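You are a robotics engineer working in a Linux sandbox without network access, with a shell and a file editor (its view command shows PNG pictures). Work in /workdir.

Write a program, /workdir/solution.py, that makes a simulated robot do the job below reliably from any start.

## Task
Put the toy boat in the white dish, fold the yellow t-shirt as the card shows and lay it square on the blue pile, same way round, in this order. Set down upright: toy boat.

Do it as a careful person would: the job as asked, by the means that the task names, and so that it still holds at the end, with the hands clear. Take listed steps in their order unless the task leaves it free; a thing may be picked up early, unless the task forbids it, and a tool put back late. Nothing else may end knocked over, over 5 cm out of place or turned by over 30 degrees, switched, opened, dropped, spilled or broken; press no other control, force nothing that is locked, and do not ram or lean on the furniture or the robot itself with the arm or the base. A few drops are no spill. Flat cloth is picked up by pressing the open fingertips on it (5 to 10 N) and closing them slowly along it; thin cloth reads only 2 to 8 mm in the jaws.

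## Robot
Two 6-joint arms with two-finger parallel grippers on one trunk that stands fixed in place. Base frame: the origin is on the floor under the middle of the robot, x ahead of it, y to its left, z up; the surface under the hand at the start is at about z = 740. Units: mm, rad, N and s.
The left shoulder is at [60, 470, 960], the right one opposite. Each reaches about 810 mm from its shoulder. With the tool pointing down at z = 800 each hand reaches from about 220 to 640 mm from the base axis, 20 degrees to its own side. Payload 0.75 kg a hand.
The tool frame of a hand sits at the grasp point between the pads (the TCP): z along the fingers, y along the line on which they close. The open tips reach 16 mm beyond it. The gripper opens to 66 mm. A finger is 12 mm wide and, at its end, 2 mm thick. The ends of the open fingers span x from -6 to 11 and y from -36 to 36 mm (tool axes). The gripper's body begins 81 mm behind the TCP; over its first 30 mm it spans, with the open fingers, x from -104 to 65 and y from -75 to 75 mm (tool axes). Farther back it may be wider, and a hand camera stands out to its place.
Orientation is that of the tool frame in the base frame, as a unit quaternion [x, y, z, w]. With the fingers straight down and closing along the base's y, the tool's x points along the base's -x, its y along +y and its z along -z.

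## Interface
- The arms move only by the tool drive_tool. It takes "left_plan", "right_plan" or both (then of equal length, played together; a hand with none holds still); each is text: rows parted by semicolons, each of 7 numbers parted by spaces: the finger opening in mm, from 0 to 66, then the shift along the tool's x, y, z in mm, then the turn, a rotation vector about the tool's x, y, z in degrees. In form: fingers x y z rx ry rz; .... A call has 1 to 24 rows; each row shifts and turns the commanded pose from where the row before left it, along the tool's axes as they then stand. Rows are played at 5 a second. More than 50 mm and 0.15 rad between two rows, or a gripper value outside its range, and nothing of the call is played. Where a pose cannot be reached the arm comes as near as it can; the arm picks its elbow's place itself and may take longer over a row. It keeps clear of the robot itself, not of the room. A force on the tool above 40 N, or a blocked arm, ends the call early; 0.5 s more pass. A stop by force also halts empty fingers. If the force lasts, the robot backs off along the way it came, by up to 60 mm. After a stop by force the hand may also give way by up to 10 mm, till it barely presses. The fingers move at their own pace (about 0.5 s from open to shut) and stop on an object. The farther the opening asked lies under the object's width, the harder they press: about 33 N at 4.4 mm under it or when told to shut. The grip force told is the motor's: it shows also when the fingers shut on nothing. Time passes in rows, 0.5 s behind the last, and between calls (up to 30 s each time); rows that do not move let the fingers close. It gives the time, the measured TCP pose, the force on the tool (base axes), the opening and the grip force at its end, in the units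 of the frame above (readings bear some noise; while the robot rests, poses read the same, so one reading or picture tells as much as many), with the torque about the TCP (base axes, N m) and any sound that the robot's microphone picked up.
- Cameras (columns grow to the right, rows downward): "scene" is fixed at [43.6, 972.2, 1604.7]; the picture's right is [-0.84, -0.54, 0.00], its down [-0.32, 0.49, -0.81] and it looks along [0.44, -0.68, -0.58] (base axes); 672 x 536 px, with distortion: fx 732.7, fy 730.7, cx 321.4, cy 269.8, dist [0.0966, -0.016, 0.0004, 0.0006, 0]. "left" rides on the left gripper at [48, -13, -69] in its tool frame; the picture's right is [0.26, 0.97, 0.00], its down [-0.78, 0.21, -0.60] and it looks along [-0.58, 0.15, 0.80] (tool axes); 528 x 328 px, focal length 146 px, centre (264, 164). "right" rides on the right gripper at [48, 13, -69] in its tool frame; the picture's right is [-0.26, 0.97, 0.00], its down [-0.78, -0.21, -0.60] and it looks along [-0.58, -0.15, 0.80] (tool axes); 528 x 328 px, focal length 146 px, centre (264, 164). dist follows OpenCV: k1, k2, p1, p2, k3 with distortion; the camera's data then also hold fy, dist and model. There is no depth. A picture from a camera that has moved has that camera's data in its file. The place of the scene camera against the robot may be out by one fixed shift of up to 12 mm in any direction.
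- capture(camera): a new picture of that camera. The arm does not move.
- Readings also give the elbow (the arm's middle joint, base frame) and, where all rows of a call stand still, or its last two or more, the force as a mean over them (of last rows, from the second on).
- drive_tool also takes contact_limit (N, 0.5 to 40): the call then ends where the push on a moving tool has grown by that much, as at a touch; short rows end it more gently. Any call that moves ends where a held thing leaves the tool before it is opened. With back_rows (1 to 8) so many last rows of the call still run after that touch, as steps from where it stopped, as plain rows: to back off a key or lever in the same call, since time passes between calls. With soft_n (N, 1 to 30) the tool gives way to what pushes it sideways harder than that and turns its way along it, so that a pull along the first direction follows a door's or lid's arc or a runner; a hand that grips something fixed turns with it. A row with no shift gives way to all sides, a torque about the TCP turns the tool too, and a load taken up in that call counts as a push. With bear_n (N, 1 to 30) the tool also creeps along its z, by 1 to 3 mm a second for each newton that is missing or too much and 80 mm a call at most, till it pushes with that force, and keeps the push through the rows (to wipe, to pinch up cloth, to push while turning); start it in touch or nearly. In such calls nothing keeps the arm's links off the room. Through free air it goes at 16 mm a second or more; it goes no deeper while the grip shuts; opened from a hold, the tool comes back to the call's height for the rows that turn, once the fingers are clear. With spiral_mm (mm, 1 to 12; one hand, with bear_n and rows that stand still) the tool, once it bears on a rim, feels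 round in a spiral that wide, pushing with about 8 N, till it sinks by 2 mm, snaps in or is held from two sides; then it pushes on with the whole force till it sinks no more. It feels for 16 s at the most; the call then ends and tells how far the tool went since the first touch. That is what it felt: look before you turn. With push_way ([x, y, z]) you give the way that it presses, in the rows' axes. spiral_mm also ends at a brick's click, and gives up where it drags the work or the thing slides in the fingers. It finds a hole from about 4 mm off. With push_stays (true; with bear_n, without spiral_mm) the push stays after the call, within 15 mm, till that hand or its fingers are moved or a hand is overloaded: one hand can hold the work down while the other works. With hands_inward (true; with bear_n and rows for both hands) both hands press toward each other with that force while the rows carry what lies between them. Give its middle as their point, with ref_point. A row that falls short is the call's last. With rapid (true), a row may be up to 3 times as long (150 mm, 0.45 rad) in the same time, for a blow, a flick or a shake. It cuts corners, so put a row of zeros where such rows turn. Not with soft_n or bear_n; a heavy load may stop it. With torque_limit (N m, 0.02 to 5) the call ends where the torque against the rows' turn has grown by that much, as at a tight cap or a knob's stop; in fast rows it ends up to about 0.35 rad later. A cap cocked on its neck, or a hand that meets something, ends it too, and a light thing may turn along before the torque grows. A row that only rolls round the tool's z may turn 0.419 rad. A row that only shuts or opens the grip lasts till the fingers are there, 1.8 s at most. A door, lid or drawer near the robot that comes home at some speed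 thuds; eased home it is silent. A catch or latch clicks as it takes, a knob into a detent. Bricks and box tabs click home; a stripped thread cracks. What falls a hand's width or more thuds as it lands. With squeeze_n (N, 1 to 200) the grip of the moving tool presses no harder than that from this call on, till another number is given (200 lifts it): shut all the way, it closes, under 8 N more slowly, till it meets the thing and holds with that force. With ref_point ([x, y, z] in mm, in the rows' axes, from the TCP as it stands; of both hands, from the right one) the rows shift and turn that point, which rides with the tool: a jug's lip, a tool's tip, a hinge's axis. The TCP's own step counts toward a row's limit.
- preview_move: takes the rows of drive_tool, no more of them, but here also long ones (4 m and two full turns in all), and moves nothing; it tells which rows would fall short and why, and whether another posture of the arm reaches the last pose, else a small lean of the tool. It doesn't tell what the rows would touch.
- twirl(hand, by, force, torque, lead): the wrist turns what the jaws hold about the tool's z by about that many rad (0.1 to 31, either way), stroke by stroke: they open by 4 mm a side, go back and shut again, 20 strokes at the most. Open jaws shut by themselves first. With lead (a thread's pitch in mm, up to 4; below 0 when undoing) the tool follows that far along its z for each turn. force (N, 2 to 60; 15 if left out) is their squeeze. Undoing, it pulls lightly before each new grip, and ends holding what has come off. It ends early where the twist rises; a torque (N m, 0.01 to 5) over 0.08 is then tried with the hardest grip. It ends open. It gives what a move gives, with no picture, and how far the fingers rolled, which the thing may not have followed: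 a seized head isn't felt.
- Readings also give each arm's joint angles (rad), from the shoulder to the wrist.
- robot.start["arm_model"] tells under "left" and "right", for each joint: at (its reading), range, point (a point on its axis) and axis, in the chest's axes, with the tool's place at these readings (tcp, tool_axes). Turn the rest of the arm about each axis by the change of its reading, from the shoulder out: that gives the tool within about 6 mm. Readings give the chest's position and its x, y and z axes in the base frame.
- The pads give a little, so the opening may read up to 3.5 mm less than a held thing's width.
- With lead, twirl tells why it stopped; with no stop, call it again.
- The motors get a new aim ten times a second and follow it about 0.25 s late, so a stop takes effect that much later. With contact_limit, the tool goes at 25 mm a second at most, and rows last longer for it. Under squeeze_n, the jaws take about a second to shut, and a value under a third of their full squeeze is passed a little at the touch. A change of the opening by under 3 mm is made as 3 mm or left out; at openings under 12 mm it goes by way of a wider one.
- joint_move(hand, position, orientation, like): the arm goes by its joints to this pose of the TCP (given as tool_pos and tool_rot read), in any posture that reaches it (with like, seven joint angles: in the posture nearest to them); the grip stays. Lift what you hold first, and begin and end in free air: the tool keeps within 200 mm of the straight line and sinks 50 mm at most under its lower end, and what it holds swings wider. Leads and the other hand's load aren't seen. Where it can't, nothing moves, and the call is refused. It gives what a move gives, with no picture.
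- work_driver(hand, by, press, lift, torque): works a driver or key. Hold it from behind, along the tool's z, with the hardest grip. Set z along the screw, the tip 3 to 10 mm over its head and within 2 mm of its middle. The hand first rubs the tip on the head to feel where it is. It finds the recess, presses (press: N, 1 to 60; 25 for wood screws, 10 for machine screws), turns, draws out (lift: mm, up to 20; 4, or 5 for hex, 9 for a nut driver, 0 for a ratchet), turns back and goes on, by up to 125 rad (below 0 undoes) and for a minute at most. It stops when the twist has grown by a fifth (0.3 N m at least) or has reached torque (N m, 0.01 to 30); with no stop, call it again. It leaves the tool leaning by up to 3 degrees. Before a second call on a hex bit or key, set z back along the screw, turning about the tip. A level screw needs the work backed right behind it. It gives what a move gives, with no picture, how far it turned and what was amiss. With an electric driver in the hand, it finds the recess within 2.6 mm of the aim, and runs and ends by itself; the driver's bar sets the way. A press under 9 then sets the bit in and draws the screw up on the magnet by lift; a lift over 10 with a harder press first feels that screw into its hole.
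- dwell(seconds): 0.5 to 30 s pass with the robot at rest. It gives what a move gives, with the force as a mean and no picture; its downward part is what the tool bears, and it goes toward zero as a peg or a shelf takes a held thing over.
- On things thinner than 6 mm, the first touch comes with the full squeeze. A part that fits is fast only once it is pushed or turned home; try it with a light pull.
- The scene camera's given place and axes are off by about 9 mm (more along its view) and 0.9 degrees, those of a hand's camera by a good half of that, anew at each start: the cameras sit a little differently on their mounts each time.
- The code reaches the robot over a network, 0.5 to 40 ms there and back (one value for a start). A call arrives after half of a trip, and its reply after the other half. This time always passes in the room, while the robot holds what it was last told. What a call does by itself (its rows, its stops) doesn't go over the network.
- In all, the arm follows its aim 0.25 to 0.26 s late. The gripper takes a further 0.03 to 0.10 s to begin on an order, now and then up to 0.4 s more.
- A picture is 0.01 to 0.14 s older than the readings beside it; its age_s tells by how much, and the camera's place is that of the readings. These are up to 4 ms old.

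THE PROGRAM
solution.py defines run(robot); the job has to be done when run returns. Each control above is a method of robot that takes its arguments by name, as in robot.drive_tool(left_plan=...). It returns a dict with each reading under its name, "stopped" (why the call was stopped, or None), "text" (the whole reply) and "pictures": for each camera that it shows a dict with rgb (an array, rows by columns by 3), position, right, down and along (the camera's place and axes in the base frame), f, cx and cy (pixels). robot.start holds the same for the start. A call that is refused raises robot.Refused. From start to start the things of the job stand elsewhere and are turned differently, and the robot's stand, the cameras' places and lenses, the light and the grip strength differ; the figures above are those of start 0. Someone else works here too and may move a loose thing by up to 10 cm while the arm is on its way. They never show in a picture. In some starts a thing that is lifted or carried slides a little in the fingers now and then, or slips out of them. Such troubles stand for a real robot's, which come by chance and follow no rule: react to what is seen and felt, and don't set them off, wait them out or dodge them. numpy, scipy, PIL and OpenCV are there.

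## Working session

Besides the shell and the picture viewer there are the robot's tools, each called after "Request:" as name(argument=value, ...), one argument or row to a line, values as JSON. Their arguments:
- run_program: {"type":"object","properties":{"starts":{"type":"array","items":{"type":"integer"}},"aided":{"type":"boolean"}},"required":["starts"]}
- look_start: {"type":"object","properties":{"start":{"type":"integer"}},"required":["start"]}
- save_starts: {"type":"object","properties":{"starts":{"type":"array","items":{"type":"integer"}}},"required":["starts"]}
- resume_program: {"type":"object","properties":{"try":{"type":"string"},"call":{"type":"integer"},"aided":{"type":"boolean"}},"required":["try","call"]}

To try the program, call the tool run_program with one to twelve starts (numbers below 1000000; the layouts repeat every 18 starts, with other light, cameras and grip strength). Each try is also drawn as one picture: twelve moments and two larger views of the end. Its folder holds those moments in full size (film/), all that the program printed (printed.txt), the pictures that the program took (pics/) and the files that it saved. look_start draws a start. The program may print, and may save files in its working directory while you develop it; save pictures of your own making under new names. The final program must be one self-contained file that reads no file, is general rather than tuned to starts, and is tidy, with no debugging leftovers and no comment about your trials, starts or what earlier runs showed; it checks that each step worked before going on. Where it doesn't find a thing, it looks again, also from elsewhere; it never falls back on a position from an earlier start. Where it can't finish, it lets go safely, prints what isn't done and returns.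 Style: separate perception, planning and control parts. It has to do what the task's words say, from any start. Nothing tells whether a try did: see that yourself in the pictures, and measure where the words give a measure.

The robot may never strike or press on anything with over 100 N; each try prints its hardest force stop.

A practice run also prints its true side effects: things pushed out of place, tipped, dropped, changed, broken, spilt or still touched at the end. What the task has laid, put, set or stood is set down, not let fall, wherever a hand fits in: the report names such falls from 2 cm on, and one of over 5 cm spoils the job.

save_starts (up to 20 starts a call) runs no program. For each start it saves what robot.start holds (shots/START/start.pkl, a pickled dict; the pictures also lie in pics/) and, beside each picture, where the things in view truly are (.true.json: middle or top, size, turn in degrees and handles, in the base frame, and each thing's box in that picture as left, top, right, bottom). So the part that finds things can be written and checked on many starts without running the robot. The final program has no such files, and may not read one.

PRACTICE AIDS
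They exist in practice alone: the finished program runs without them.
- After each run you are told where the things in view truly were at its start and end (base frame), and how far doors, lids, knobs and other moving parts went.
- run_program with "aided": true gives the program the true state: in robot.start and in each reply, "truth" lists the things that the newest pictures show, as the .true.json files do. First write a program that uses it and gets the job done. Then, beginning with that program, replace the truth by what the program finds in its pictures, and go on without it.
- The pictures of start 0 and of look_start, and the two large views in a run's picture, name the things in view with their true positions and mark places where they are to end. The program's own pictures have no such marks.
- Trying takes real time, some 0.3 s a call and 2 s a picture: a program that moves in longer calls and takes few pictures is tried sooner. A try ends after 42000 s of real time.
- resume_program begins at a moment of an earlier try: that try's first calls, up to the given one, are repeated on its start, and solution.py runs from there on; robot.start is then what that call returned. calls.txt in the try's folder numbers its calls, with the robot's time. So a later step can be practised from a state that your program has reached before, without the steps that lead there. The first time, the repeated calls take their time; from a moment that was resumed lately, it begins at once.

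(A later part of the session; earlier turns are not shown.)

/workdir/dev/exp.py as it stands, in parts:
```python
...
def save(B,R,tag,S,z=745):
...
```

```bash
cd /workdir/dev; tail -14 ../runs/042_start202/calls.log | cut -c1-600; ls ../runs/042_start202/pics | tail
```

```text
{"n": 217, "name": "drive_tool", "real": 2259.1, "kw": {"left_plan": "35.2 0.82 -3.03 -2.12 0.004 -0.005 -0.004;26.4 0.74 -3.02 -2.19 0.003 -0.004 -0.004;17.6 0.75 -3.03 -2.20 0.004 -0.005 -0.004;8.8 0.75 -3.03 -2.19 0.004 -0.004 -0.004;0.0 0.75 -3.03 -2.20 0.004 -0.004 -0.003;0.0 -0.73 0.01 -0.82 -0.001 0.001 -0.001", "right_plan": "35.2 1.56 0.82 -1.19 0.010 0.003 0.024;26.4 1.55 0.83 -1.30 0.009 0.003 0.022;17.6 1.55 0.82 -1.29 0.009 0.003 0.021;8.8 1.56 0.83 -1.30 0.009 0.003 0.020;0.0 1.55 0.82 -1.29 0.009 0.003 0.020;0.0 -0.15 0.05 -1.09 -0.003 -0.001 -0.005"}, "r": {"stopped": null, "ti
{"n": 218, "name": "drive_tool", "real": 2354.2, "kw": {"left_plan": "0.0 -6.34 -2.87 -11.53 -0.022 0.015 0.001;0.0 -6.37 -2.94 -11.51 -0.004 -0.001 -0.007;0.0 -6.22 -8.76 -17.00 -0.000 -0.008 -0.017;0.0 -6.21 -8.76 -17.01 -0.001 -0.008 -0.018;0.0 -6.20 -8.74 -17.02 -0.003 -0.008 -0.019;0.0 0.32 -14.07 -14.87 0.010 -0.015 -0.024;0.0 0.34 -14.07 -14.88 0.010 -0.015 -0.026;0.0 0.34 -14.05 -14.88 0.010 -0.014 -0.027;0.0 6.80 -13.13 -6.28 0.020 -0.013 -0.020;0.0 6.81 -13.13 -6.27 0.020 -0.011 -0.020;0.0 6.82 -13.12 -6.28 0.020 -0.010 -0.020;0.0 13.93 -11.59 3.54 0.031 -0.009 -0.010;0.0 13.95 -11.5
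{"n": 219, "name": "capture", "real": 2355.2, "kw": {"camera": "scene"}, "r": {"stopped": null, "taken": ""}, "shirt": {"name": "yellow t-shirt", "centre": [326.0, -161.0, 758.0], "corners": [[434.0, -229.0, 751.0], [361.0, -44.0, 751.0], [179.0, -163.0, 753.0], [260.0, -303.0, 749.0]], "top_z": 818.0, "own_corners": [[312.0, -95.0, 814.0], [352.0, -157.0, 802.0], [304.0, -170.0, 748.0], [371.0, -123.0, 745.0]], "lies_open": 0.29, "neck": [206.0, -208.0, 742.0]}}
{"n": 220, "name": "drive_tool", "real": 2390.3, "kw": {"left_plan": "24.0 0.00 0.00 -0.00 0.000 -0.000 -0.000;24.0 0.00 0.00 -0.00 0.000 -0.000 -0.000;24.0 0.39 -7.27 -5.89 1.492 3.763 -2.190;24.0 -15.35 -9.42 -26.48 -0.775 -1.900 1.071;24.0 -16.38 -8.74 -26.09 -0.776 -1.897 1.066", "right_plan": "24.0 -0.00 0.00 0.01 0.000 -0.000 -0.000;24.0 -0.00 0.00 -0.00 0.000 -0.000 -0.000;24.0 6.46 4.36 -6.35 -0.018 0.008 -0.005;24.0 -4.61 6.51 -31.26 -0.239 -0.012 -0.172;24.0 -4.58 6.57 -31.22 -0.225 -0.004 -0.198"}, "r": {"stopped": null, "time_s": 276.5, "left_tool_pos": [266.1, -86.8, 844.4], "left
{"n": 221, "name": "drive_tool", "real": 2402.0, "kw": {"right_plan": "24.0 -2.90 4.20 -19.80 -0.133 0.003 -0.138"}, "r": {"stopped": null, "time_s": 277.2, "left_tool_pos": [265.9, -86.5, 844.3], "left_tool_rot": [0.235, 0.925, -0.179, 0.238], "left_wrist_force": [-0.6, 0.0, -7.4], "left_wrist_torque": [-0.12, 0.03, 0.02], "left_opening": 24.1, "left_grasp_force": 0.1, "left_joint angles": [1.29, 0.653, 0.0, 1.456, -0.461, 0.513, 1.136], "left_elbow": [124.0, 250.0, 1162.0], "right_tool_pos": [329.5, -224.3, 884.5], "right_tool_rot": [-0.387, 0.915, 0.111, 0.019], "right_wrist_force": [0.6, 0
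{"n": 222, "name": "joint_move", "real": 2414.4, "kw": {"hand": "right", "position": [333.8695703453667, -215.80869081942546, 890.7623307813406], "orientation": [-0.38840738014205867, 0.9140081297221532, 0.11376661033148884, 0.02803576691793997]}, "r": {"stopped": null, "time_s": 278.0, "left_tool_pos": [265.9, -86.5, 844.3], "left_tool_rot": [0.235, 0.925, -0.179, 0.238], "left_wrist_force": [-0.4, 0.5, -7.0], "left_wrist_torque": [-0.13, 0.01, 0.05], "left_opening": 24.1, "left_grasp_force": 0.0, "left_joint angles": [1.29, 0.653, 0.0, 1.456, -0.461, 0.513, 1.136], "left_elbow": [124.0, 250.
{"n": 223, "name": "drive_tool", "real": 2426.6, "kw": {"left_plan": "24.0 -12.92 -5.59 -18.56 -0.026 -0.012 -0.019"}, "r": {"stopped": null, "time_s": 278.7, "left_tool_pos": [266.6, -87.5, 867.3], "left_tool_rot": [0.235, 0.925, -0.178, 0.239], "left_wrist_force": [0.1, 1.0, -5.3], "left_wrist_torque": [-0.11, -0.01, 0.04], "left_opening": 24.1, "left_grasp_force": 0.0, "left_joint angles": [1.29, 0.616, 0.0, 1.435, -0.424, 0.565, 1.089], "left_elbow": [122.2, 256.7, 1170.1], "right_tool_pos": [330.3, -220.9, 884.6], "right_tool_rot": [-0.386, 0.916, 0.11, 0.018], "right_wrist_force": [-6.2,
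{"n": 224, "name": "joint_move", "real": 2439.3, "kw": {"hand": "left", "position": [278.4598950700836, -90.81850633600284, 888.2678271192351], "orientation": [0.2350127479069671, 0.919627432745598, -0.19150927210559354, 0.24975706588711874]}, "r": {"stopped": null, "time_s": 279.5, "left_tool_pos": [273.9, -84.6, 867.3], "left_tool_rot": [0.238, 0.925, -0.174, 0.239], "left_wrist_force": [-2.8, 5.7, -3.8], "left_wrist_torque": [-0.13, 0.09, 0.03], "left_opening": 24.1, "left_grasp_force": 0.1, "left_joint angles": [1.276, 0.616, 0.0, 1.431, -0.414, 0.569, 1.061], "left_elbow": [125.0, 258.0, 
{"n": 225, "name": "drive_tool", "real": 2483.2, "kw": {"left_plan": "24.0 8.37 57.05 -43.05 -2.884 4.860 -1.866;24.0 9.31 55.51 -36.76 -2.708 4.536 -1.766;24.0 10.35 57.50 -33.37 -2.720 4.537 -1.790;24.0 11.06 59.33 -29.81 -2.727 4.548 -1.816;24.0 11.46 60.98 -26.10 -2.719 4.569 -1.839;24.0 11.51 62.37 -22.33 -2.693 4.594 -1.855;24.0 5.98 34.05 -9.91 -1.428 2.468 -0.995;24.0 5.80 34.33 -8.82 -1.414 2.470 -0.994;24.0 0.00 0.00 0.00 -0.000 0.000 -0.000", "right_plan": "24.0 2.07 16.48 -24.69 1.315 0.931 3.565;66.0 3.26 14.61 -23.34 1.257 0.893 3.310;66.0 4.45 13.77 -23.59 1.292 0.908 3.294;66.0
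{"n": 226, "name": "capture", "real": 2483.8, "kw": {"camera": "right"}, "r": {"stopped": null, "taken": ""}, "shirt": {"name": "yellow t-shirt", "centre": [327.0, 391.0, 726.0], "corners": [[367.0, 285.0, 779.0], [410.0, 464.0, 546.0], [310.0, 488.0, 555.0], [220.0, 371.0, 662.0]], "top_z": 976.0, "own_corners": [[364.0, 361.0, 945.0], [374.0, 331.0, 702.0], [404.0, 406.0, 529.0], [290.0, 362.0, 663.0]], "lies_open": 0.17, "neck": [309.0, 418.0, 558.0]}}
{"n": 227, "name": "drive_tool", "real": 2499.4, "kw": {"right_plan": "66.0 -15.20 -0.03 -0.34 -0.027 -0.057 -0.019;66.0 -70.81 -0.29 -1.49 -0.082 -0.222 -0.174;66.0 -15.16 -0.14 -0.26 -0.008 -0.041 -0.059;66.0 0.00 0.00 0.00 -0.000 0.000 0.000", "rapid": true}, "r": {"stopped": null, "time_s": 283.2, "left_tool_pos": [325.9, 373.3, 988.8], "left_tool_rot": [0.132, 0.991, 0.014, -0.02], "left_wrist_force": [-0.7, -0.2, -6.6], "left_wrist_torque": [-0.05, -0.09, 0.1], "left_opening": 24.1, "left_grasp_force": 0.0, "left_joint angles": [0.361, -0.188, 0.0, 2.019, -0.017, 1.358, 0.101], "left_elb
{"n": 228, "name": "capture", "real": 2500.0, "kw": {"camera": "right"}, "r": {"stopped": null, "taken": ""}, "shirt": {"name": "yellow t-shirt", "centre": [326.0, 351.0, 720.0], "corners": [[326.0, 235.0, 668.0], [403.0, 420.0, 768.0], [269.0, 411.0, 541.0], [314.0, 230.0, 669.0]], "top_z": 977.0, "own_corners": [[328.0, 403.0, 946.0], [364.0, 407.0, 705.0], [336.0, 422.0, 522.0], [359.0, 300.0, 664.0]], "lies_open": 0.14, "neck": [341.0, 317.0, 548.0]}}
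{"n": 229, "name": "drive_tool", "real": 2522.7, "kw": {"left_plan": "24.0 0.00 0.00 0.00 -0.000 0.000 -0.000;66.0 0.00 0.00 0.00 -0.000 0.000 -0.000;66.0 0.00 0.00 0.00 -0.000 0.000 -0.000;66.0 0.00 0.00 0.00 -0.000 0.000 -0.000;66.0 0.00 0.00 0.00 -0.000 0.000 -0.000;66.0 0.00 0.00 0.00 -0.000 0.000 -0.000", "right_plan": "66.0 15.00 -28.62 9.43 -0.057 -0.130 1.402;66.0 22.07 -45.17 14.57 -0.067 -0.250 2.120;66.0 20.23 -46.06 14.41 -0.047 -0.307 2.068;66.0 18.40 -46.89 14.26 -0.020 -0.371 2.036;66.0 10.69 -30.64 9.07 0.010 -0.271 1.297;66.0 0.00 0.00 -0.00 0.000 -0.000 0.000", "rapid": true}
{"n": 230, "name": "drive_tool", "real": 2536.4, "kw": {"left_plan": "66.0 0.00 0.00 0.00 -0.000 0.000 -0.000;66.0 0.00 0.00 0.00 -0.000 0.000 -0.000;66.0 0.00 0.00 0.00 -0.000 0.000 -0.000;66.0 0.00 0.00 0.00 -0.000 0.000 -0.000", "right_plan": "66.0 0.00 0.00 -0.00 0.000 -0.000 0.000;66.0 0.00 0.00 -0.00 0.000 -0.000 0.000;66.0 0.00 0.00 -0.00 0.000 -0.000 0.000;66.0 0.00 0.00 -0.00 0.000 -0.000 0.000", "rapid": true}, "r": {"stopped": null, "time_s": 286.5, "left_tool_pos": [326.0, 373.6, 989.1], "left_tool_rot": [0.132, 0.991, 0.015, -0.02], "left_wrist_force": [1.2, -1.0, -4.4], "left_mea
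239_right.json
239_right.png
241_right.json
241_right.png
250_scene.json
250_scene.png
257_right.json
257_right.png
259_right.json
259_right.png
```

```bash
cd /workdir/dev; python3 -c "
from PIL import Image
im=Image.open('../runs/042_start202/v_13hemdown.png'); print(im.size)
im2=Image.open('../runs/042_start202/m_12fold.png'); print(im2.size)
W=im.size[0]*2
a=im.resize((im.size[0]*2,im.size[1]*2),Image.LANCZOS)
a.save('/tmp/a.png')
"; cat src/p60_job.py | head -120; cat src/p20_control.py
```

```text
(672, 536)
(628, 401)
# ======================================================================================
# The job: looking round
# ======================================================================================

# x, distance to the hand's own side, z, then yaw, lean and its azimuth in degrees inward
SURVEY_VIEWS = [(330, 170, 1090, 0, 8, 0), (400, 170, 1090, 10, 35, 10), (340, 160, 960, -30, 35, -5),
                (460, 190, 970, 45, 25, 50), (400, 320, 1100, 55, 35, 60), (310, 290, 990, 85, 25, 40),
                (400, 350, 950, 15, 35, 45), (340, 410, 1110, 0, 15, 0), (450, 250, 1060, -25, 25, 10),
                (250, 170, 1070, 10, 0, 0)]
SURVEY_SHIFTS = [(0, 0, 0), (35, 50, 30), (20, -50, 60)]
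TRAVEL_STEP = 75.0


def survey_pose(hand, view):
    x, side, z, *angles = view
    yaw, lean, toward = np.radians(angles)
    return Pose(np.array([x, -MIRROR[hand] * side, z], float),
                tool_axes(MIRROR[hand] * yaw, lean, MIRROR[hand] * toward))


def parked(hand):
    return survey_pose(hand, (330, 370, 1000, 15, 0, 0))


class Bench:
    """The robot at its table: arms, cameras and what stands where."""

    def __init__(self, robot):
        self.arms = Arms(robot)
        self.eyes = self.room = None
        self.busy = set()

    def survey(self):
        """Calibrates arms and cameras on a round of pictures, and finds the things in them."""
        arms = self.arms
        for hand in HANDS:
            arms.anchor(hand, survey_pose(hand, SURVEY_VIEWS[0]))
        for shift in SURVEY_SHIFTS:
            shots = []
            for view in SURVEY_VIEWS:
                arms.go({hand: moved(survey_pose(hand, view), np.array(shift)) for hand in HANDS})
                shots += [arms.capture(hand) for hand in HANDS]
            matches = Matches(shots)
            errors, agreeing = calibrate(matches)
            if agreeing >= 200:
                arms.set_offsets({hand: errors[hand][:6] for hand in HANDS})
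                self.eyes = Eyes(arms, shots, errors)
                self.dump = (shots, errors, matches.points())  #DBG
                self.room = find_room(shots, matches.points())
                if self.room is not None:
                    return shots
        raise Trouble("the table, the card, the pile or the dish can't be made out")

    def travel(self, poses, grips={}):
        """Takes empty hands to new poses, high enough over the things; the other hand makes room."""
        arms, poses = self.arms, dict(poses)
        for hand in list(poses):
            if other(hand) not in set(poses) | self.busy and norm(arms.goal[other(hand)].p - poses[hand].p) < 420:
                poses[other(hand)] = parked(other(hand))
        for hand in arms.adrift & set(poses):
            arms.move(Leg({hand: moved(arms.goal[hand], UP * max(TABLE_Z + 150 - arms.goal[hand].p[2], 0))}))
            arms.anchor(hand, arms.goal[hand])
        try:
            self._hop(poses, grips)
        except OutOfReach:
            self._hop({hand: parked(hand) for hand in poses}, {})
            self._hop(poses, grips)

    def _hop(self, poses, grips):
        arms, legs = self.arms, []
        for share in (0.15, 0.85):
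            via = {}
            for hand, pose in poses.items():
                between = blend(arms.goal[hand], pose, share)
                floor = TABLE_Z + min(125, 30 + 0.6 * norm((pose.p - arms.goal[hand].p)[:2]))
                via[hand] = moved(between, UP * max(floor - between.p[2], 0))
            legs.append(Leg(via, grips if share > 0.5 else {}, TRAVEL_STEP))
        arms.move(*legs, Leg(poses, step=40), Leg())

    def look(self, targets, distance, yaw=None):
        """One picture for each hand and its target."""
        self.travel({hand: view_pose(hand, target, distance, yaw) for hand, target in targets.items()},
                    dict.fromkeys(targets, OPEN))
        return [self.eyes.shoot(hand) for hand in targets]

    def withdraw(self):
        self.travel({hand: parked(hand) for hand in HANDS}, dict.fromkeys(HANDS, OPEN))


# ======================================================================================
# The job: the boat
# ======================================================================================

SEARCH_SPOTS = [(450, -250), (450, 0), (450, 250), (560, -350), (600, -100), (600, 200), (300, -150), (400, -500)]


class BoatJob:
    """Stands the boat in the dish; where one hand can't reach both, the other takes over on the way."""

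    def __init__(self, bench, shots):
        self.bench, self.arms = bench, bench.arms
        self.shirt = find_yellow(shots, bench.room, TABLE_Z + 25)
        boat = find_boat(shots, BENCH)
        self.near = boat.centre if boat else np.array(SEARCH_SPOTS[0])
        self.nudged = self.stood = False

    def locate(self, name, find, near, distance):
        """Measures a thing from close above; if it isn't near, looks all over the table for it."""
        spots, target, close = iter([near, *np.array(SEARCH_SPOTS)]), near, True
        for _ in range(14):
            shots = self.bench.look({nearest_hand(target): at_height(target, DECK_Z)}, distance if close else 380)
            thing = find(shots, Grid.around(target, 150, 1.25) if close else BENCH)
            if thing and close and norm(thing.centre - target) < 40:
                return thing
            target, close = thing.centre if thing else next(spots, None), thing is not None
            if target is None:
                break
        raise Trouble(f"the {name} can't be found")

    def locate_dish(self):
# ======================================================================================
# Control
# ======================================================================================

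OPEN, SHUT = 66.0, 0.0
ROWS_PER_CALL = 24
ROW_SHIFT, ROW_TURN = 46.0, 0.135
HAND_GAP = 14.0

Leg = namedtuple("Leg", "poses grips step rows", defaults=({}, {}, 44.0, 1))


class Arms:
    """Moves both hands to true poses.

    The robot takes steps relative to its last command, so that command is tracked here.
    `offset` holds the calibrated errors of the joint readings, `push` what is added to
    the commanded joints to overcome their friction. After a stop a hand is `adrift`: its
    command is known only roughly until it is anchored again.
    """

    def __init__(self, robot):
        self.robot = robot
        self.offset = {hand: np.zeros(6) for hand in HANDS}
        self.push = {hand: np.zeros(6) for hand in HANDS}
        self.grip = {hand: OPEN for hand in HANDS}
        self.read, self.opening, self.force = {}, {}, {}
        self.adrift = set(HANDS)
        self._note(robot.start)
        self.command = dict(self.read)
        self.goal = dict(self.read)

    def _note(self, reply):
        self.time = reply["time_s"]
        for hand in HANDS:
            axes = Rotation.from_quat(reply[hand + "_tool_rot"]).as_matrix()
            self.read[hand] = Pose(np.array(reply[hand + "_tool_pos"], float), axes)
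            self.opening[hand] = reply[hand + "_opening"]
            self.force[hand] = np.array(reply[hand + "_wrist_force"], float)

    def _shifted(self, hand, pose, change):
        q = inverse(hand, pose)
        return pose if q is None else forward(hand, q + change)

    def pose(self, hand):
        """Where the tool truly is."""
        return self._shifted(hand, self.read[hand], self.offset[hand])

    def tip(self, hand):
        return tip_of(self.pose(hand))

    def set_offsets(self, offset):
        self.offset = offset
        self.goal = {hand: self._shifted(hand, self.command[hand], offset[hand] - self.push[hand])
                     for hand in HANDS}

    def _row(self, hand, pose, grip):
        last = self.command[hand]
        aim = self._shifted(hand, pose, self.push[hand] - self.offset[hand])
        shift = np.round(last.R.T @ (aim.p - last.p), 2)
        turn = np.round(np.degrees(to_rotvec(last.R.T @ aim.R)), 3)
        self.command[hand] = Pose(last.p + last.R @ shift, last.R @ from_rotvec(np.radians(turn)))
        return "%.1f %.2f %.2f %.2f %.3f %.3f %.3f" % (grip, *shift, *turn)

    @staticmethod
    def _count_rows(starts, ends, step, turn):
        return int(np.ceil(max([max(norm(ends[h].p - starts[h].p) / step,
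                                    norm(to_rotvec(starts[h].R.T @ ends[h].R)) / turn) for h in ends] + [1])))

    def _feasible(self, poses, others):
        """The poses, leaned as far as the arms' reach and the other hand demand."""
        fixed = {hand: made_reachable(hand, pose) for hand, pose in poses.items()}
        if any(pose is None for pose in fixed.values()):
            print('UNREACHABLE', {h: (tip_of(p), p.R[:, 2]) for h, p in poses.items() if fixed[h] is None})  #DBG
            raise OutOfReach("a move would leave the arms' reach")
        fixed = kept_apart({**others, **fixed}, poses, min(hand_gap(*others.values()), HAND_GAP))
        if fixed is None:
            print('HANDS MEET', {h: tip_of(p) for h, p in poses.items()})  #DBG
            raise OutOfReach("a move would make the hands meet")
        return {hand: fixed[hand] for hand in poses}

    def _interpolate(self, legs, rapid):
        """One (poses, grips) pair for each row; every pose is one that the arm can reach."""
        rows, poses, grips = [], dict(self.goal), dict(self.grip)
        most_shift, most_turn = np.array([ROW_SHIFT, ROW_TURN]) * (3 if rapid else 1)
        for leg in legs:
            starts, ends, grips = dict(poses), self._feasible(leg.poses, poses), {**grips, **leg.grips}
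            count = max(leg.rows, self._count_rows(starts, ends, leg.step, 0.9 * most_turn))
            for t in np.arange(1, count + 1) / count:
                stop = self._feasible({hand: blend(starts[hand], ends[hand], t) for hand in ends}, poses)
                if any(abs(inverse(hand, stop[hand])[5] - inverse(hand, poses[hand])[5]) > 4.5 for hand in stop):
                    print('WRIST again')  #DBG
                    raise OutOfReach("a move would roll a wrist past its stop")
                pieces = self._count_rows(poses, stop, most_shift, most_turn)
                rows += [({**poses, **{hand: blend(poses[hand], stop[hand], part) for hand in stop}}, grips)
                         for part in np.arange(1, pieces + 1) / pieces]
                poses = rows[-1][0]
        return rows

    def move(self, *legs, **options):
        """Plays the legs one after the other; False if the robot stopped or fell short on the way."""
        hands = [h for h in HANDS if any(h in leg.poses or h in leg.grips for leg in legs)]
        if any(leg.step > ROW_SHIFT for leg in legs):
            options["rapid"] = True
        rows = self._interpolate(legs, "rapid" in options)
        for first in range(0, len(rows), ROWS_PER_CALL):
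            part = rows[first:first + ROWS_PER_CALL]
            plans = {hand + "_plan": ";".join(self._row(hand, poses[hand], grips[hand]) for poses, grips in part)
                     for hand in hands}
            reply = self.robot.drive_tool(**plans, **options)
            self._note(reply)
            self.goal, self.grip = part[-1]
            short = [hand for hand in hands if hand + " hand out of reach" in reply["text"]]
            self.adrift.update(short)
            if 'out of reach' in reply['text']: print('TEXT', short, [l for l in reply['text'].split('\n') if 'out of reach' in l])  #DBG
            if reply["stopped"] or any(norm(self.tip(hand) - tip_of(self.goal[hand])) > 30 for hand in short):
                for hand in hands:
                    self._restart_from_reading(hand)
                return False
        return True

    def _restart_from_reading(self, hand):
        self.adrift.add(hand)
        self.command[hand] = self.read[hand]
        self.goal[hand] = self.pose(hand)
        self.push[hand] = np.zeros(6)

    def book_creep(self, hand):
        """Takes the level way that a pressing move has crept into the tracked command."""
        crept = at_height(self.tip(hand) - tip_of(self.goal[hand]), 0)
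        self.goal[hand], self.command[hand] = moved(self.goal[hand], crept), moved(self.command[hand], crept)
        self.adrift.add(hand)

    def go(self, poses, step=44.0):
        """A straight move that ends at rest."""
        return self.move(Leg(poses, step=step), Leg())

    def anchor(self, hand, pose):
        """A move in free air to an absolute pose, which makes the tracked command exact."""
        aim = self._shifted(hand, pose, -self.offset[hand])
        self._note(self.robot.joint_move(hand=hand, position=aim.p.tolist(),
                                         orientation=Rotation.from_matrix(aim.R).as_quat().tolist()))
        self.command[hand], self.goal[hand], self.push[hand] = aim, pose, np.zeros(6)
        self.adrift.discard(hand)

    def settle(self, hands, tolerance=2.0, tries=3):
        """Works off what friction leaves between the goal and the true fingertips."""
        for _ in range(tries):
            off = [h for h in hands if norm(self.tip(h) - tip_of(self.goal[h])) > tolerance]
            if not off:
                return
            for hand in off:
                error = inverse(hand, self.goal[hand]) - inverse(hand, self.pose(hand))
                self.push[hand] = np.clip(self.push[hand] + error, -0.035, 0.035)
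            self.move(Leg({hand: self.goal[hand] for hand in off}))

    def capture(self, hand):
        return Shot(hand, self.robot.capture(camera=hand)["pictures"][hand], self.read[hand], self.opening[hand])
```

View /tmp/a.png

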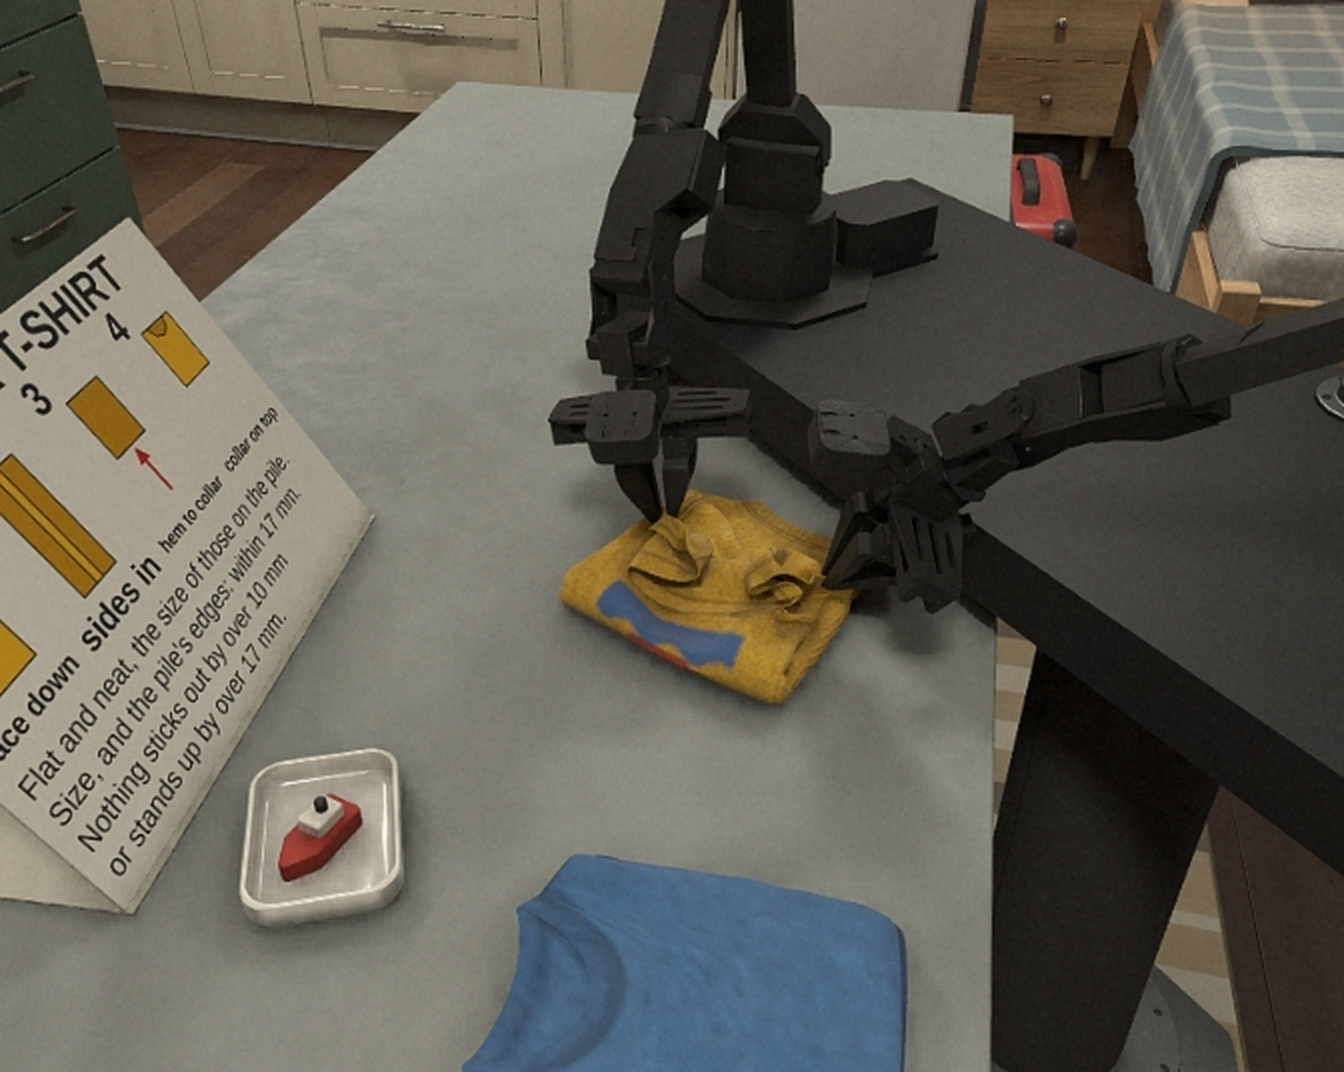

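```bash
cd /workdir/dev; cat src/p47_shirt.py src/p75_spread.py
```

```text
# ======================================================================================
# Perception: the yellow shirt
# ======================================================================================
# The shirt's frame has its origin between the collar's tips; u runs to the hem, v to the left.

LENGTH, HALF_WIDTH, ARMPIT = 432.0, 158.0, 185.0
CLOTH = Grid((60, -620), (780, 520), 2.0)


def traced(corners, spacing=10.0):
    """Evenly spaced points along a polyline."""
    corners = np.asarray(corners, float)
    way = np.concatenate([[0], np.cumsum(norm(np.diff(corners, axis=0)))])
    at = np.linspace(0, way[-1], int(way[-1] / spacing) + 2)
    return np.column_stack([np.interp(at, way, corners[:, k]) for k in (0, 1)])


def mirrored(points):
    return np.asarray(points, float) * [1, -1]


HALF_COLLAR = traced([(13, 0), (10, 25), (1, 49), (15, 65)], 5)
COLLAR = np.vstack([HALF_COLLAR, mirrored(HALF_COLLAR)])
SHOULDER_SEAM = traced([(20, 75), (30, 100), (42, 130)])
SIDE_SEAM = traced([(ARMPIT + 20, HALF_WIDTH), (LENGTH - 30, HALF_WIDTH)])
HEM = traced([(LENGTH, -130), (LENGTH, 130)])
FLAT_OUTLINE = np.vstack([COLLAR, SHOULDER_SEAM, mirrored(SHOULDER_SEAM), SIDE_SEAM, mirrored(SIDE_SEAM), HEM])


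HEM_END = np.vstack([HEM, SIDE_SEAM[-12:], mirrored(SIDE_SEAM[-12:])])
HEM_PANEL = Grid((LENGTH - 130, -130), (LENGTH - 34, 130), 4.0).xy.reshape(-1, 2)

Grasp = namedtuple("Grasp", "point inward facing", defaults=(None,))


def hem_frame(left, right):
    """The frame of a shirt with the hem's corners at these points."""
    yaw = heading(left - right) - np.pi / 2
    return Frame((left + right) / 2 - LENGTH * direction(yaw), yaw)


def outline_of(mask):
    """Points round a mask on the CLOTH grid, 4 mm apart and anticlockwise, and the inward normal at each."""
    cells = max(cv2.findContours(mask.astype(np.uint8), cv2.RETR_EXTERNAL, cv2.CHAIN_APPROX_NONE)[0], key=len)
    ring = CLOTH.xy[cells[:, 0, 1], cells[:, 0, 0]]
    ring = ndimage.gaussian_filter1d(traced(np.vstack([ring, ring[:1]]), 4.0)[:-1], 2.0, axis=0, mode="wrap")
    return ring, turned(unit(np.roll(ring, -2, axis=0) - np.roll(ring, 2, axis=0)), np.pi / 2)


def folded_box(mask, yaw):
    """The rectangle that the edges of a folded shirt follow, with its long sides about along `yaw`."""
    ring, inward = outline_of(CLOTH.fill(hull(CLOTH, CLOTH.opened(mask, 6))))
    for _ in range(3):
        askew = wrap(2 * (heading(inward.T) - yaw) + np.pi) / 2
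        yaw += np.average(askew, weights=np.exp(-(askew / 0.3) ** 2))
    low, high = np.percentile(turned(ring, -yaw), [7, 93], axis=0)
    return Box(turned((low + high) / 2, yaw), yaw, high - low)


def blue_mask(shots, z):
    picture, quality = mosaic(shots, CLOTH, z)
    return CLOTH.opened(is_blue(picture) & (quality > 0), 2)


def yellow_mask(shots, z):
    picture, quality = mosaic(shots, CLOTH, z)
    return CLOTH.opened(is_yellow(picture) & (quality > 0), 2)


def find_collar(shots, pile, z):
    """The collar's middle on a shirt that lies on the pile, by the dark, arched seam round its front; or None."""
    grid = Grid.around(pile.world((60, 0)), 140, 1.5)
    picture, quality = mosaic(shots, grid, z)
    shade, cloth = shade_of(picture), grid.depth(is_yellow(picture) & (quality > 0)) > 4
    if not cloth.any():
        return None
    groove = cv2.GaussianBlur(shade, None, 2.6) - cv2.GaussianBlur(shade, None, 1.0)
    groove = np.tanh(groove / (3 * np.median(np.abs(groove[cloth])) + 1e-6)) * cloth
    stencil, angles = Grid.around((0, 0), 90, grid.cell), np.linspace(-1.35, 1.35, 60)
    best, best_match = None, 0.5
    for turn, depth, half_width in itertools.product(np.arange(-0.24, 0.25, 0.06), range(34, 59, 6), range(48, 57, 4)):
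        arch = turned(np.column_stack([depth * (1 - np.cos(angles)), half_width * np.sin(angles)]), pile.yaw + turn)
        line = np.exp(-(cKDTree(traced(arch, 1.0)).query(stencil.xy, distance_upper_bound=5)[0] / 1.5) ** 2)
        match = cv2.filter2D(groove, -1, line / line.sum(), borderType=cv2.BORDER_CONSTANT)
        if match.max() > best_match:
            best, best_match = grid.xy.reshape(-1, 2)[match.argmax()] + (arch[0] + arch[-1]) / 2, match.max()
    return best


def shade_of(picture):
    return np.log(np.maximum(picture[..., :2].mean(axis=2), 0.02))


def slopes(function):
    """The Jacobian of a function that is only smooth over whole millimetres."""
    return lambda x: np.array([function(x + h) - function(x - h) for h in np.eye(len(x))]).T / 2


class Cloth:
    """The yellow shirt as seen from above. Its outline is what the pictures agree on at height z."""

    def __init__(self, shots, room, z):
        self.shots, self.z = shots, z  #DBG
        own = (room.card.distance(CLOTH.xy) > 0) & (room.dish.distance(CLOTH.xy) > -5)
        off_pile = room.pile.distance(CLOTH.xy) > 12
        votes, prints, weights = np.zeros((3,) + CLOTH.shape)
        for shot in shots:
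            picture, quality = flatten(shot, CLOTH, z)
            yellow = CLOTH.opened(is_yellow(picture) & own & (quality > 0), 2)
            coloured = is_red(picture) & own | is_blue(picture) & off_pile
            printed = coloured & (CLOTH.depth(yellow) > -30) & (room.dish.distance(CLOTH.xy) > 0)
            shirt = CLOTH.closed(yellow | printed, 4)
            shirt |= (CLOTH.depth(CLOTH.depth(shirt) > -70) > 70) & (CLOTH.depth(CLOTH.opened(printed, 4)) > -80)
            votes += quality * ndimage.binary_fill_holes(shirt)
            prints += quality * printed
            weights += quality
        self.mask = ndimage.binary_fill_holes(largest(CLOTH.opened(votes > 0.72 * weights, 4)))
        self.printed = CLOTH.area(self.mask & (prints > 0.4 * weights))
        self.depth_map = CLOTH.depth(self.mask)
        self.points = CLOTH.xy[self.mask]
        picture = mosaic(shots, CLOTH, z)[0]
        self.shade = shade_of(picture)
        self.emblem = CLOTH.xy[largest(is_red(picture) & own & (self.depth_map > -25) & (self.shade > -2.5))]
        if CLOTH.area(self.mask) < 8000:
            raise Mishap("the shirt is not where it was expected")

    def depth(self, points):
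        return CLOTH.sample(self.depth_map, points, -500.0)

    def fit(self, outline, guess):
        """The frame near `guess` that lays the outline's points best onto the cloth's edge."""
        def misses(x):
            return self.depth(Frame(x[:2], x[2] / 200).world(outline))

        x = np.append(guess.centre, guess.yaw * 200)
        for scale in (25.0, 8.0, 3.0):
            x = least_squares(misses, x, loss="cauchy", f_scale=scale, jac=slopes(misses)).x
        return Frame(x[:2], x[2] / 200)

    def agreement(self, outline, frame, within=9.0):
        """The share of an outline that lies on the cloth's edge."""
        return np.mean(np.abs(self.depth(frame.world(outline))) < within)

    def creasing(self, points):
        """How strongly folds show in the shading at these points; about 0.04 for smooth cloth."""
        relief = cv2.GaussianBlur(self.shade, None, 1.0) - cv2.GaussianBlur(self.shade, None, 4.0)
        return np.percentile(np.abs(CLOTH.sample(relief, points)), 97)

    def stitched_edge(self):
        """The longest stretch of the outline that has a hem's stitching beside it, as points."""
        ring, inward = outline_of(self.mask)
        shade = CLOTH.sample(self.shade, ring[:, None] + inward[:, None] * np.arange(1.0, 27.0)[:, None])
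        line = np.minimum(shade[:, :-10], shade[:, 10:]) - shade[:, 5:-5]
        line = ndimage.median_filter(ndimage.uniform_filter1d(line, 5, axis=0, mode="wrap").max(axis=1), 9, mode="wrap")
        bend = np.abs(wrap(np.roll(heading(inward.T), 4) - np.roll(heading(inward.T), -4)))
        stitched = (line > 0.022) & (bend < 0.6)
        start = np.argmin(stitched)
        return np.roll(ring, -start, axis=0)[largest(np.roll(stitched, -start))]

    def tips(self, least=0.1):
        """The corners and lobes that stick out, as (tip, inward direction, sharpness)."""
        cover = cv2.filter2D(self.mask.astype(np.float32), -1, CLOTH.disc(44) / CLOTH.disc(44).sum())
        rim = CLOTH.xy[self.mask & (self.depth_map < 3)]
        sharpness = 0.5 - CLOTH.sample(cover, rim)
        found = []
        for k in np.argsort(-sharpness):
            if sharpness[k] > least and all(norm(rim[k] - tip) > 55 for tip, _, _ in found):
                near = self.points[norm(self.points - rim[k]) < 44]
                found.append((rim[k], heading(near.mean(axis=0) - rim[k]), sharpness[k]))
        return found

    def fitted_hem(self):
        """The shirt's frame by the outline of a smooth hem and the side seams next to it, or None."""
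        best, best_score = None, 0.85
        for (a, _, _), (b, _, _) in itertools.permutations(self.tips(), 2):
            if 1.6 * HALF_WIDTH < norm(a - b) < 2.2 * HALF_WIDTH:
                frame = hem_frame(a, b)
                score = np.mean(self.depth(frame.world(HEM_PANEL)) > 0) ** 2
                if score > 0.6:
                    frame = self.fit(HEM_END, frame)
                    score *= self.agreement(HEM_END, frame, 14.0) * min(0.06 / self.creasing(frame.world(HEM_PANEL)), 1)
                    if score > best_score:
                        best, best_score = frame, score
        return best

    def stitched_hem(self):
        """The shirt's frame by stitching that runs from one corner to another, farther than on a cuff; or None."""
        stitches, tips = self.stitched_edge(), np.array([tip for tip, _, _ in self.tips()])
        if len(stitches) < 45 or len(tips) < 2:
            return None
        gaps = norm(tips[:, None] - stitches[[-1, 0]])
        left, right = tips[gaps.argmin(axis=0)]
        return hem_frame(left, right) if gaps.min(axis=0).max() < 90 and 215 < norm(left - right) < 345 else None

    def edge(self, frame, u, side):
        """How far the cloth reaches to one side of a frame's axis at u (side +1: left, -1: right)."""
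        local = frame.local(self.points)
        return (side * local[np.abs(local[:, 0] - u) < 6, 1]).max(initial=0.0)

    def farthest(self, way, among=None, band=18.0):
        """A point just inside the cloth where it reaches out farthest in a direction."""
        points = self.points if among is None else self.points[among]
        reach = points @ unit(way)
        tip = points[np.argmax(reach)]
        return points[(reach > reach.max() - band) & (norm(points - tip) < 2.5 * band)].mean(axis=0)


# ======================================================================================
# The job: spreading the shirt out
# ======================================================================================

HEM_SPAN = 2 * HALF_WIDTH - 24
FREE_SPAN = 220.0
GIVE_UP_S = 2200.0


class Spreader:
    """Turns a heap into a shirt that lies flat and face down.

    Stretched between two of its tips and laid down, the shirt soon shows its hem.
    Held by the hem's corners, it hangs open.
    """

    def __init__(self, bench, hands):
        self.bench, self.hands, self.arms = bench, hands, bench.arms
        self.flat, self.open = plan_flat_lay(bench.room), plan_open_lay(bench.room)
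        self.last_lay, self.chance = self.open, np.random.default_rng(int(self.arms.time))

    def overview(self):
        shots = []
        for x in (275, 505):
            shots += self.bench.look({"left": (x, 40, TABLE_Z), "right": (x, -280, TABLE_Z)}, 400, 0.0)
        cloth = Cloth(shots, self.bench.room, TABLE_Z + 5)
        left_end = cloth.farthest((0, 1))
        if left_end[1] < 140:
            return cloth
        return Cloth(shots + self.bench.look({"left": at_height(left_end + (0, 30), TABLE_Z)}, 400, 0.0), self.bench.room, TABLE_Z + 5)

    def hang(self, frame, u, span, height, step):
        return self.hands.pair(frame, u, span, TABLE_Z + height, step, upright=True)

    def hang_up(self, span):
        self.hands.carry(self.hands.lift_apart(100, span), self.hang(self.open, -150, span, 460, 44))

    def lay_open(self, span):
        """Lays the hanging shirt down toward the robot."""
        DBG.scene('stretch')  #DBG
        slack = span - 0.1 * max(span - 200, 0)
        self.hands.carry(*(self.hang(self.open, *stage) for stage
                           in ((-10, span, 440, 30), (0, span, 405, 12), (-200, span, 160, 42), (-320, slack, 40, 36))))
        self.hands.release()
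        self.last_lay = self.open

    def stretch(self):
        """Draws the hands apart until the cloth between them holds them back; gives that distance."""
        hands, arms = self.hands, self.arms
        self.hang_up(max(hands.span(), FREE_SPAN))
        free_lag = 14.0
        for span in np.arange(hands.span() + 20, 600, 20):
            hands.carry(self.hang(self.open, -150, span, 460, 30))
            apart = norm(arms.tip("left") - arms.tip("right"))
            print('   stretch %.0f %.0f' % (span, apart))  #DBG
            free_lag = min(free_lag, span - apart)
            if span - apart > free_lag + 15:
                return apart + 12
        raise Mishap("there is no cloth between the hands")

    def open_up(self, cloth, count):
        """Stretches the shirt between its likely sleeves and lays it down; each further time it guesses more freely."""
        grasps = plan_sleeve_grasps(cloth, self.bench.room, direction(self.last_lay.yaw), count <= 2,
                                    lambda: self.chance.normal(0, 50.0 * (count > 3)))
        if grasps is None:
            return self.gather(cloth)
        DBG.show('tips', cloth, [g.point for g in grasps.values()], [cloth.stitched_edge()])  #DBG
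        self.hands.pinch(grasps)
        self.lay_open(self.stretch())

    def gather(self, cloth):
        """Takes a shirt that offers no two tips with one hand, and puts it down in the middle of the table."""
        inner = cloth.points[cloth.depth(cloth.points) > 15]
        point = inner[np.argmin(norm(inner - MIDDLE) - 3 * np.minimum(self.bench.room.pile.distance(inner), 50))]
        self.hands.pinch({nearest_hand(point): Grasp(point, 0.0)}, 44)
        self.hands.carry(self.hands.shift(UP * 300))
        self.hands.put_down()

    def lay_flat(self, grasps):
        """Lets the shirt hang from its hem and lays it on the table, collar first."""
        hands, frame = self.hands, self.flat
        hands.pinch(grasps)
        apart = norm(grasps["left"].point - grasps["right"].point)
        span = np.clip(HEM_SPAN - 10, apart, 1.25 * apart) + 4
        hands.carry(hands.shift(UP * 70), self.hang(frame, 170, span, 380, 40),
                    self.hang(frame, 10, span, 465, 36), self.hang(frame, -10, span, 450, 12))
        DBG.scene('hem')  #DBG
        hands.carry(*(self.hang(frame, u, span, height, step)
                      for u, height, step in ((-5, 430, 20), (365, 40, 36), (390, 25, 25), (415, 7, 20))))
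        hands.release(opening=24, away={hand: turned((8, -8 * MIRROR[hand]), frame.yaw) for hand in HANDS})
        self.last_lay = frame

    def swap_hem(self, grasps):
        """Turns the hem to where each hand reaches the other's corner; gives those grasps."""
        hands, frame = self.hands, plan_hem_swap(self.bench.room)
        hands.pinch(grasps)
        hands.carry(hands.shift(UP * 70), *(self.hang(frame, u, HEM_SPAN, height, step) for u, height, step
                                            in ((-180, 400, 40), (-180, 220, 40), (-25, 35, 36), (0, 10, 20))))
        hands.release(opening=24)
        grasps = plan_hem_grasps(self.overview(), self.bench.room, Frame(frame.world((14 - LENGTH, 0)), frame.yaw), True)
        if grasps is None:
            raise Mishap("the hem has not come to lie open")
        return grasps

    def hang_by_hem(self, cloth, frame, face_up):
        """Lays the shirt flat if the hands can take its hem; tells whether they could."""
        room = self.bench.room
        grasps = plan_hem_grasps(cloth, room, frame, face_up)
        if grasps is None:
            return False
        DBG.show('hem', cloth, [g.point for g in grasps.values()], [frame.world(HEM_END)])  #DBG
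        if not takeable(room, grasps):
            crossed = {other(hand): grasp for hand, grasp in grasps.items()}
            if not takeable(room, crossed):
                return False
            grasps = self.swap_hem(crossed)
        self.lay_flat(grasps)
        return True

    def run(self):
        """Gives the frame of the shirt once it lies ready for folding."""
        hangs = stretches = 0
        while self.arms.time < GIVE_UP_S:
            DBG.round(self)  #DBG
            cloth = self.overview()
            face_up, whole = cloth.printed > 1200, cloth.fit(FLAT_OUTLINE, self.flat)
            print('whole', whole, round(cloth.agreement(FLAT_OUTLINE, whole), 2), near_frame(whole, self.flat))  #DBG
            if not face_up and cloth.agreement(FLAT_OUTLINE, whole) > 0.8 and near_frame(whole, self.flat):
                DBG.show('flat', cloth, [], [whole.world(FLAT_OUTLINE)])  #DBG
                return whole
            frame = cloth.fitted_hem() or cloth.stitched_hem() or (self.flat if hangs and self.last_lay is self.flat else None)
            print('hem fit', 'F' if cloth.fitted_hem() else 'S' if frame else '-', frame, 'print', cloth.printed)  #DBG
            hangs += 1
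            try:
                if not (frame and hangs <= 2 and self.hang_by_hem(cloth, frame, face_up)):
                    hangs, stretches = 0, stretches + 1
                    self.open_up(cloth, stretches)
            except Mishap as mishap:
                print("Looking at the shirt again:", mishap)
                self.hands.put_down()
        raise Trouble("the shirt would not lie flat")


def near_frame(frame, wanted):
    ends = [(0, 0), (LENGTH, 0)]
    return norm(frame.world(ends) - wanted.world(ends)).max() < 55
```

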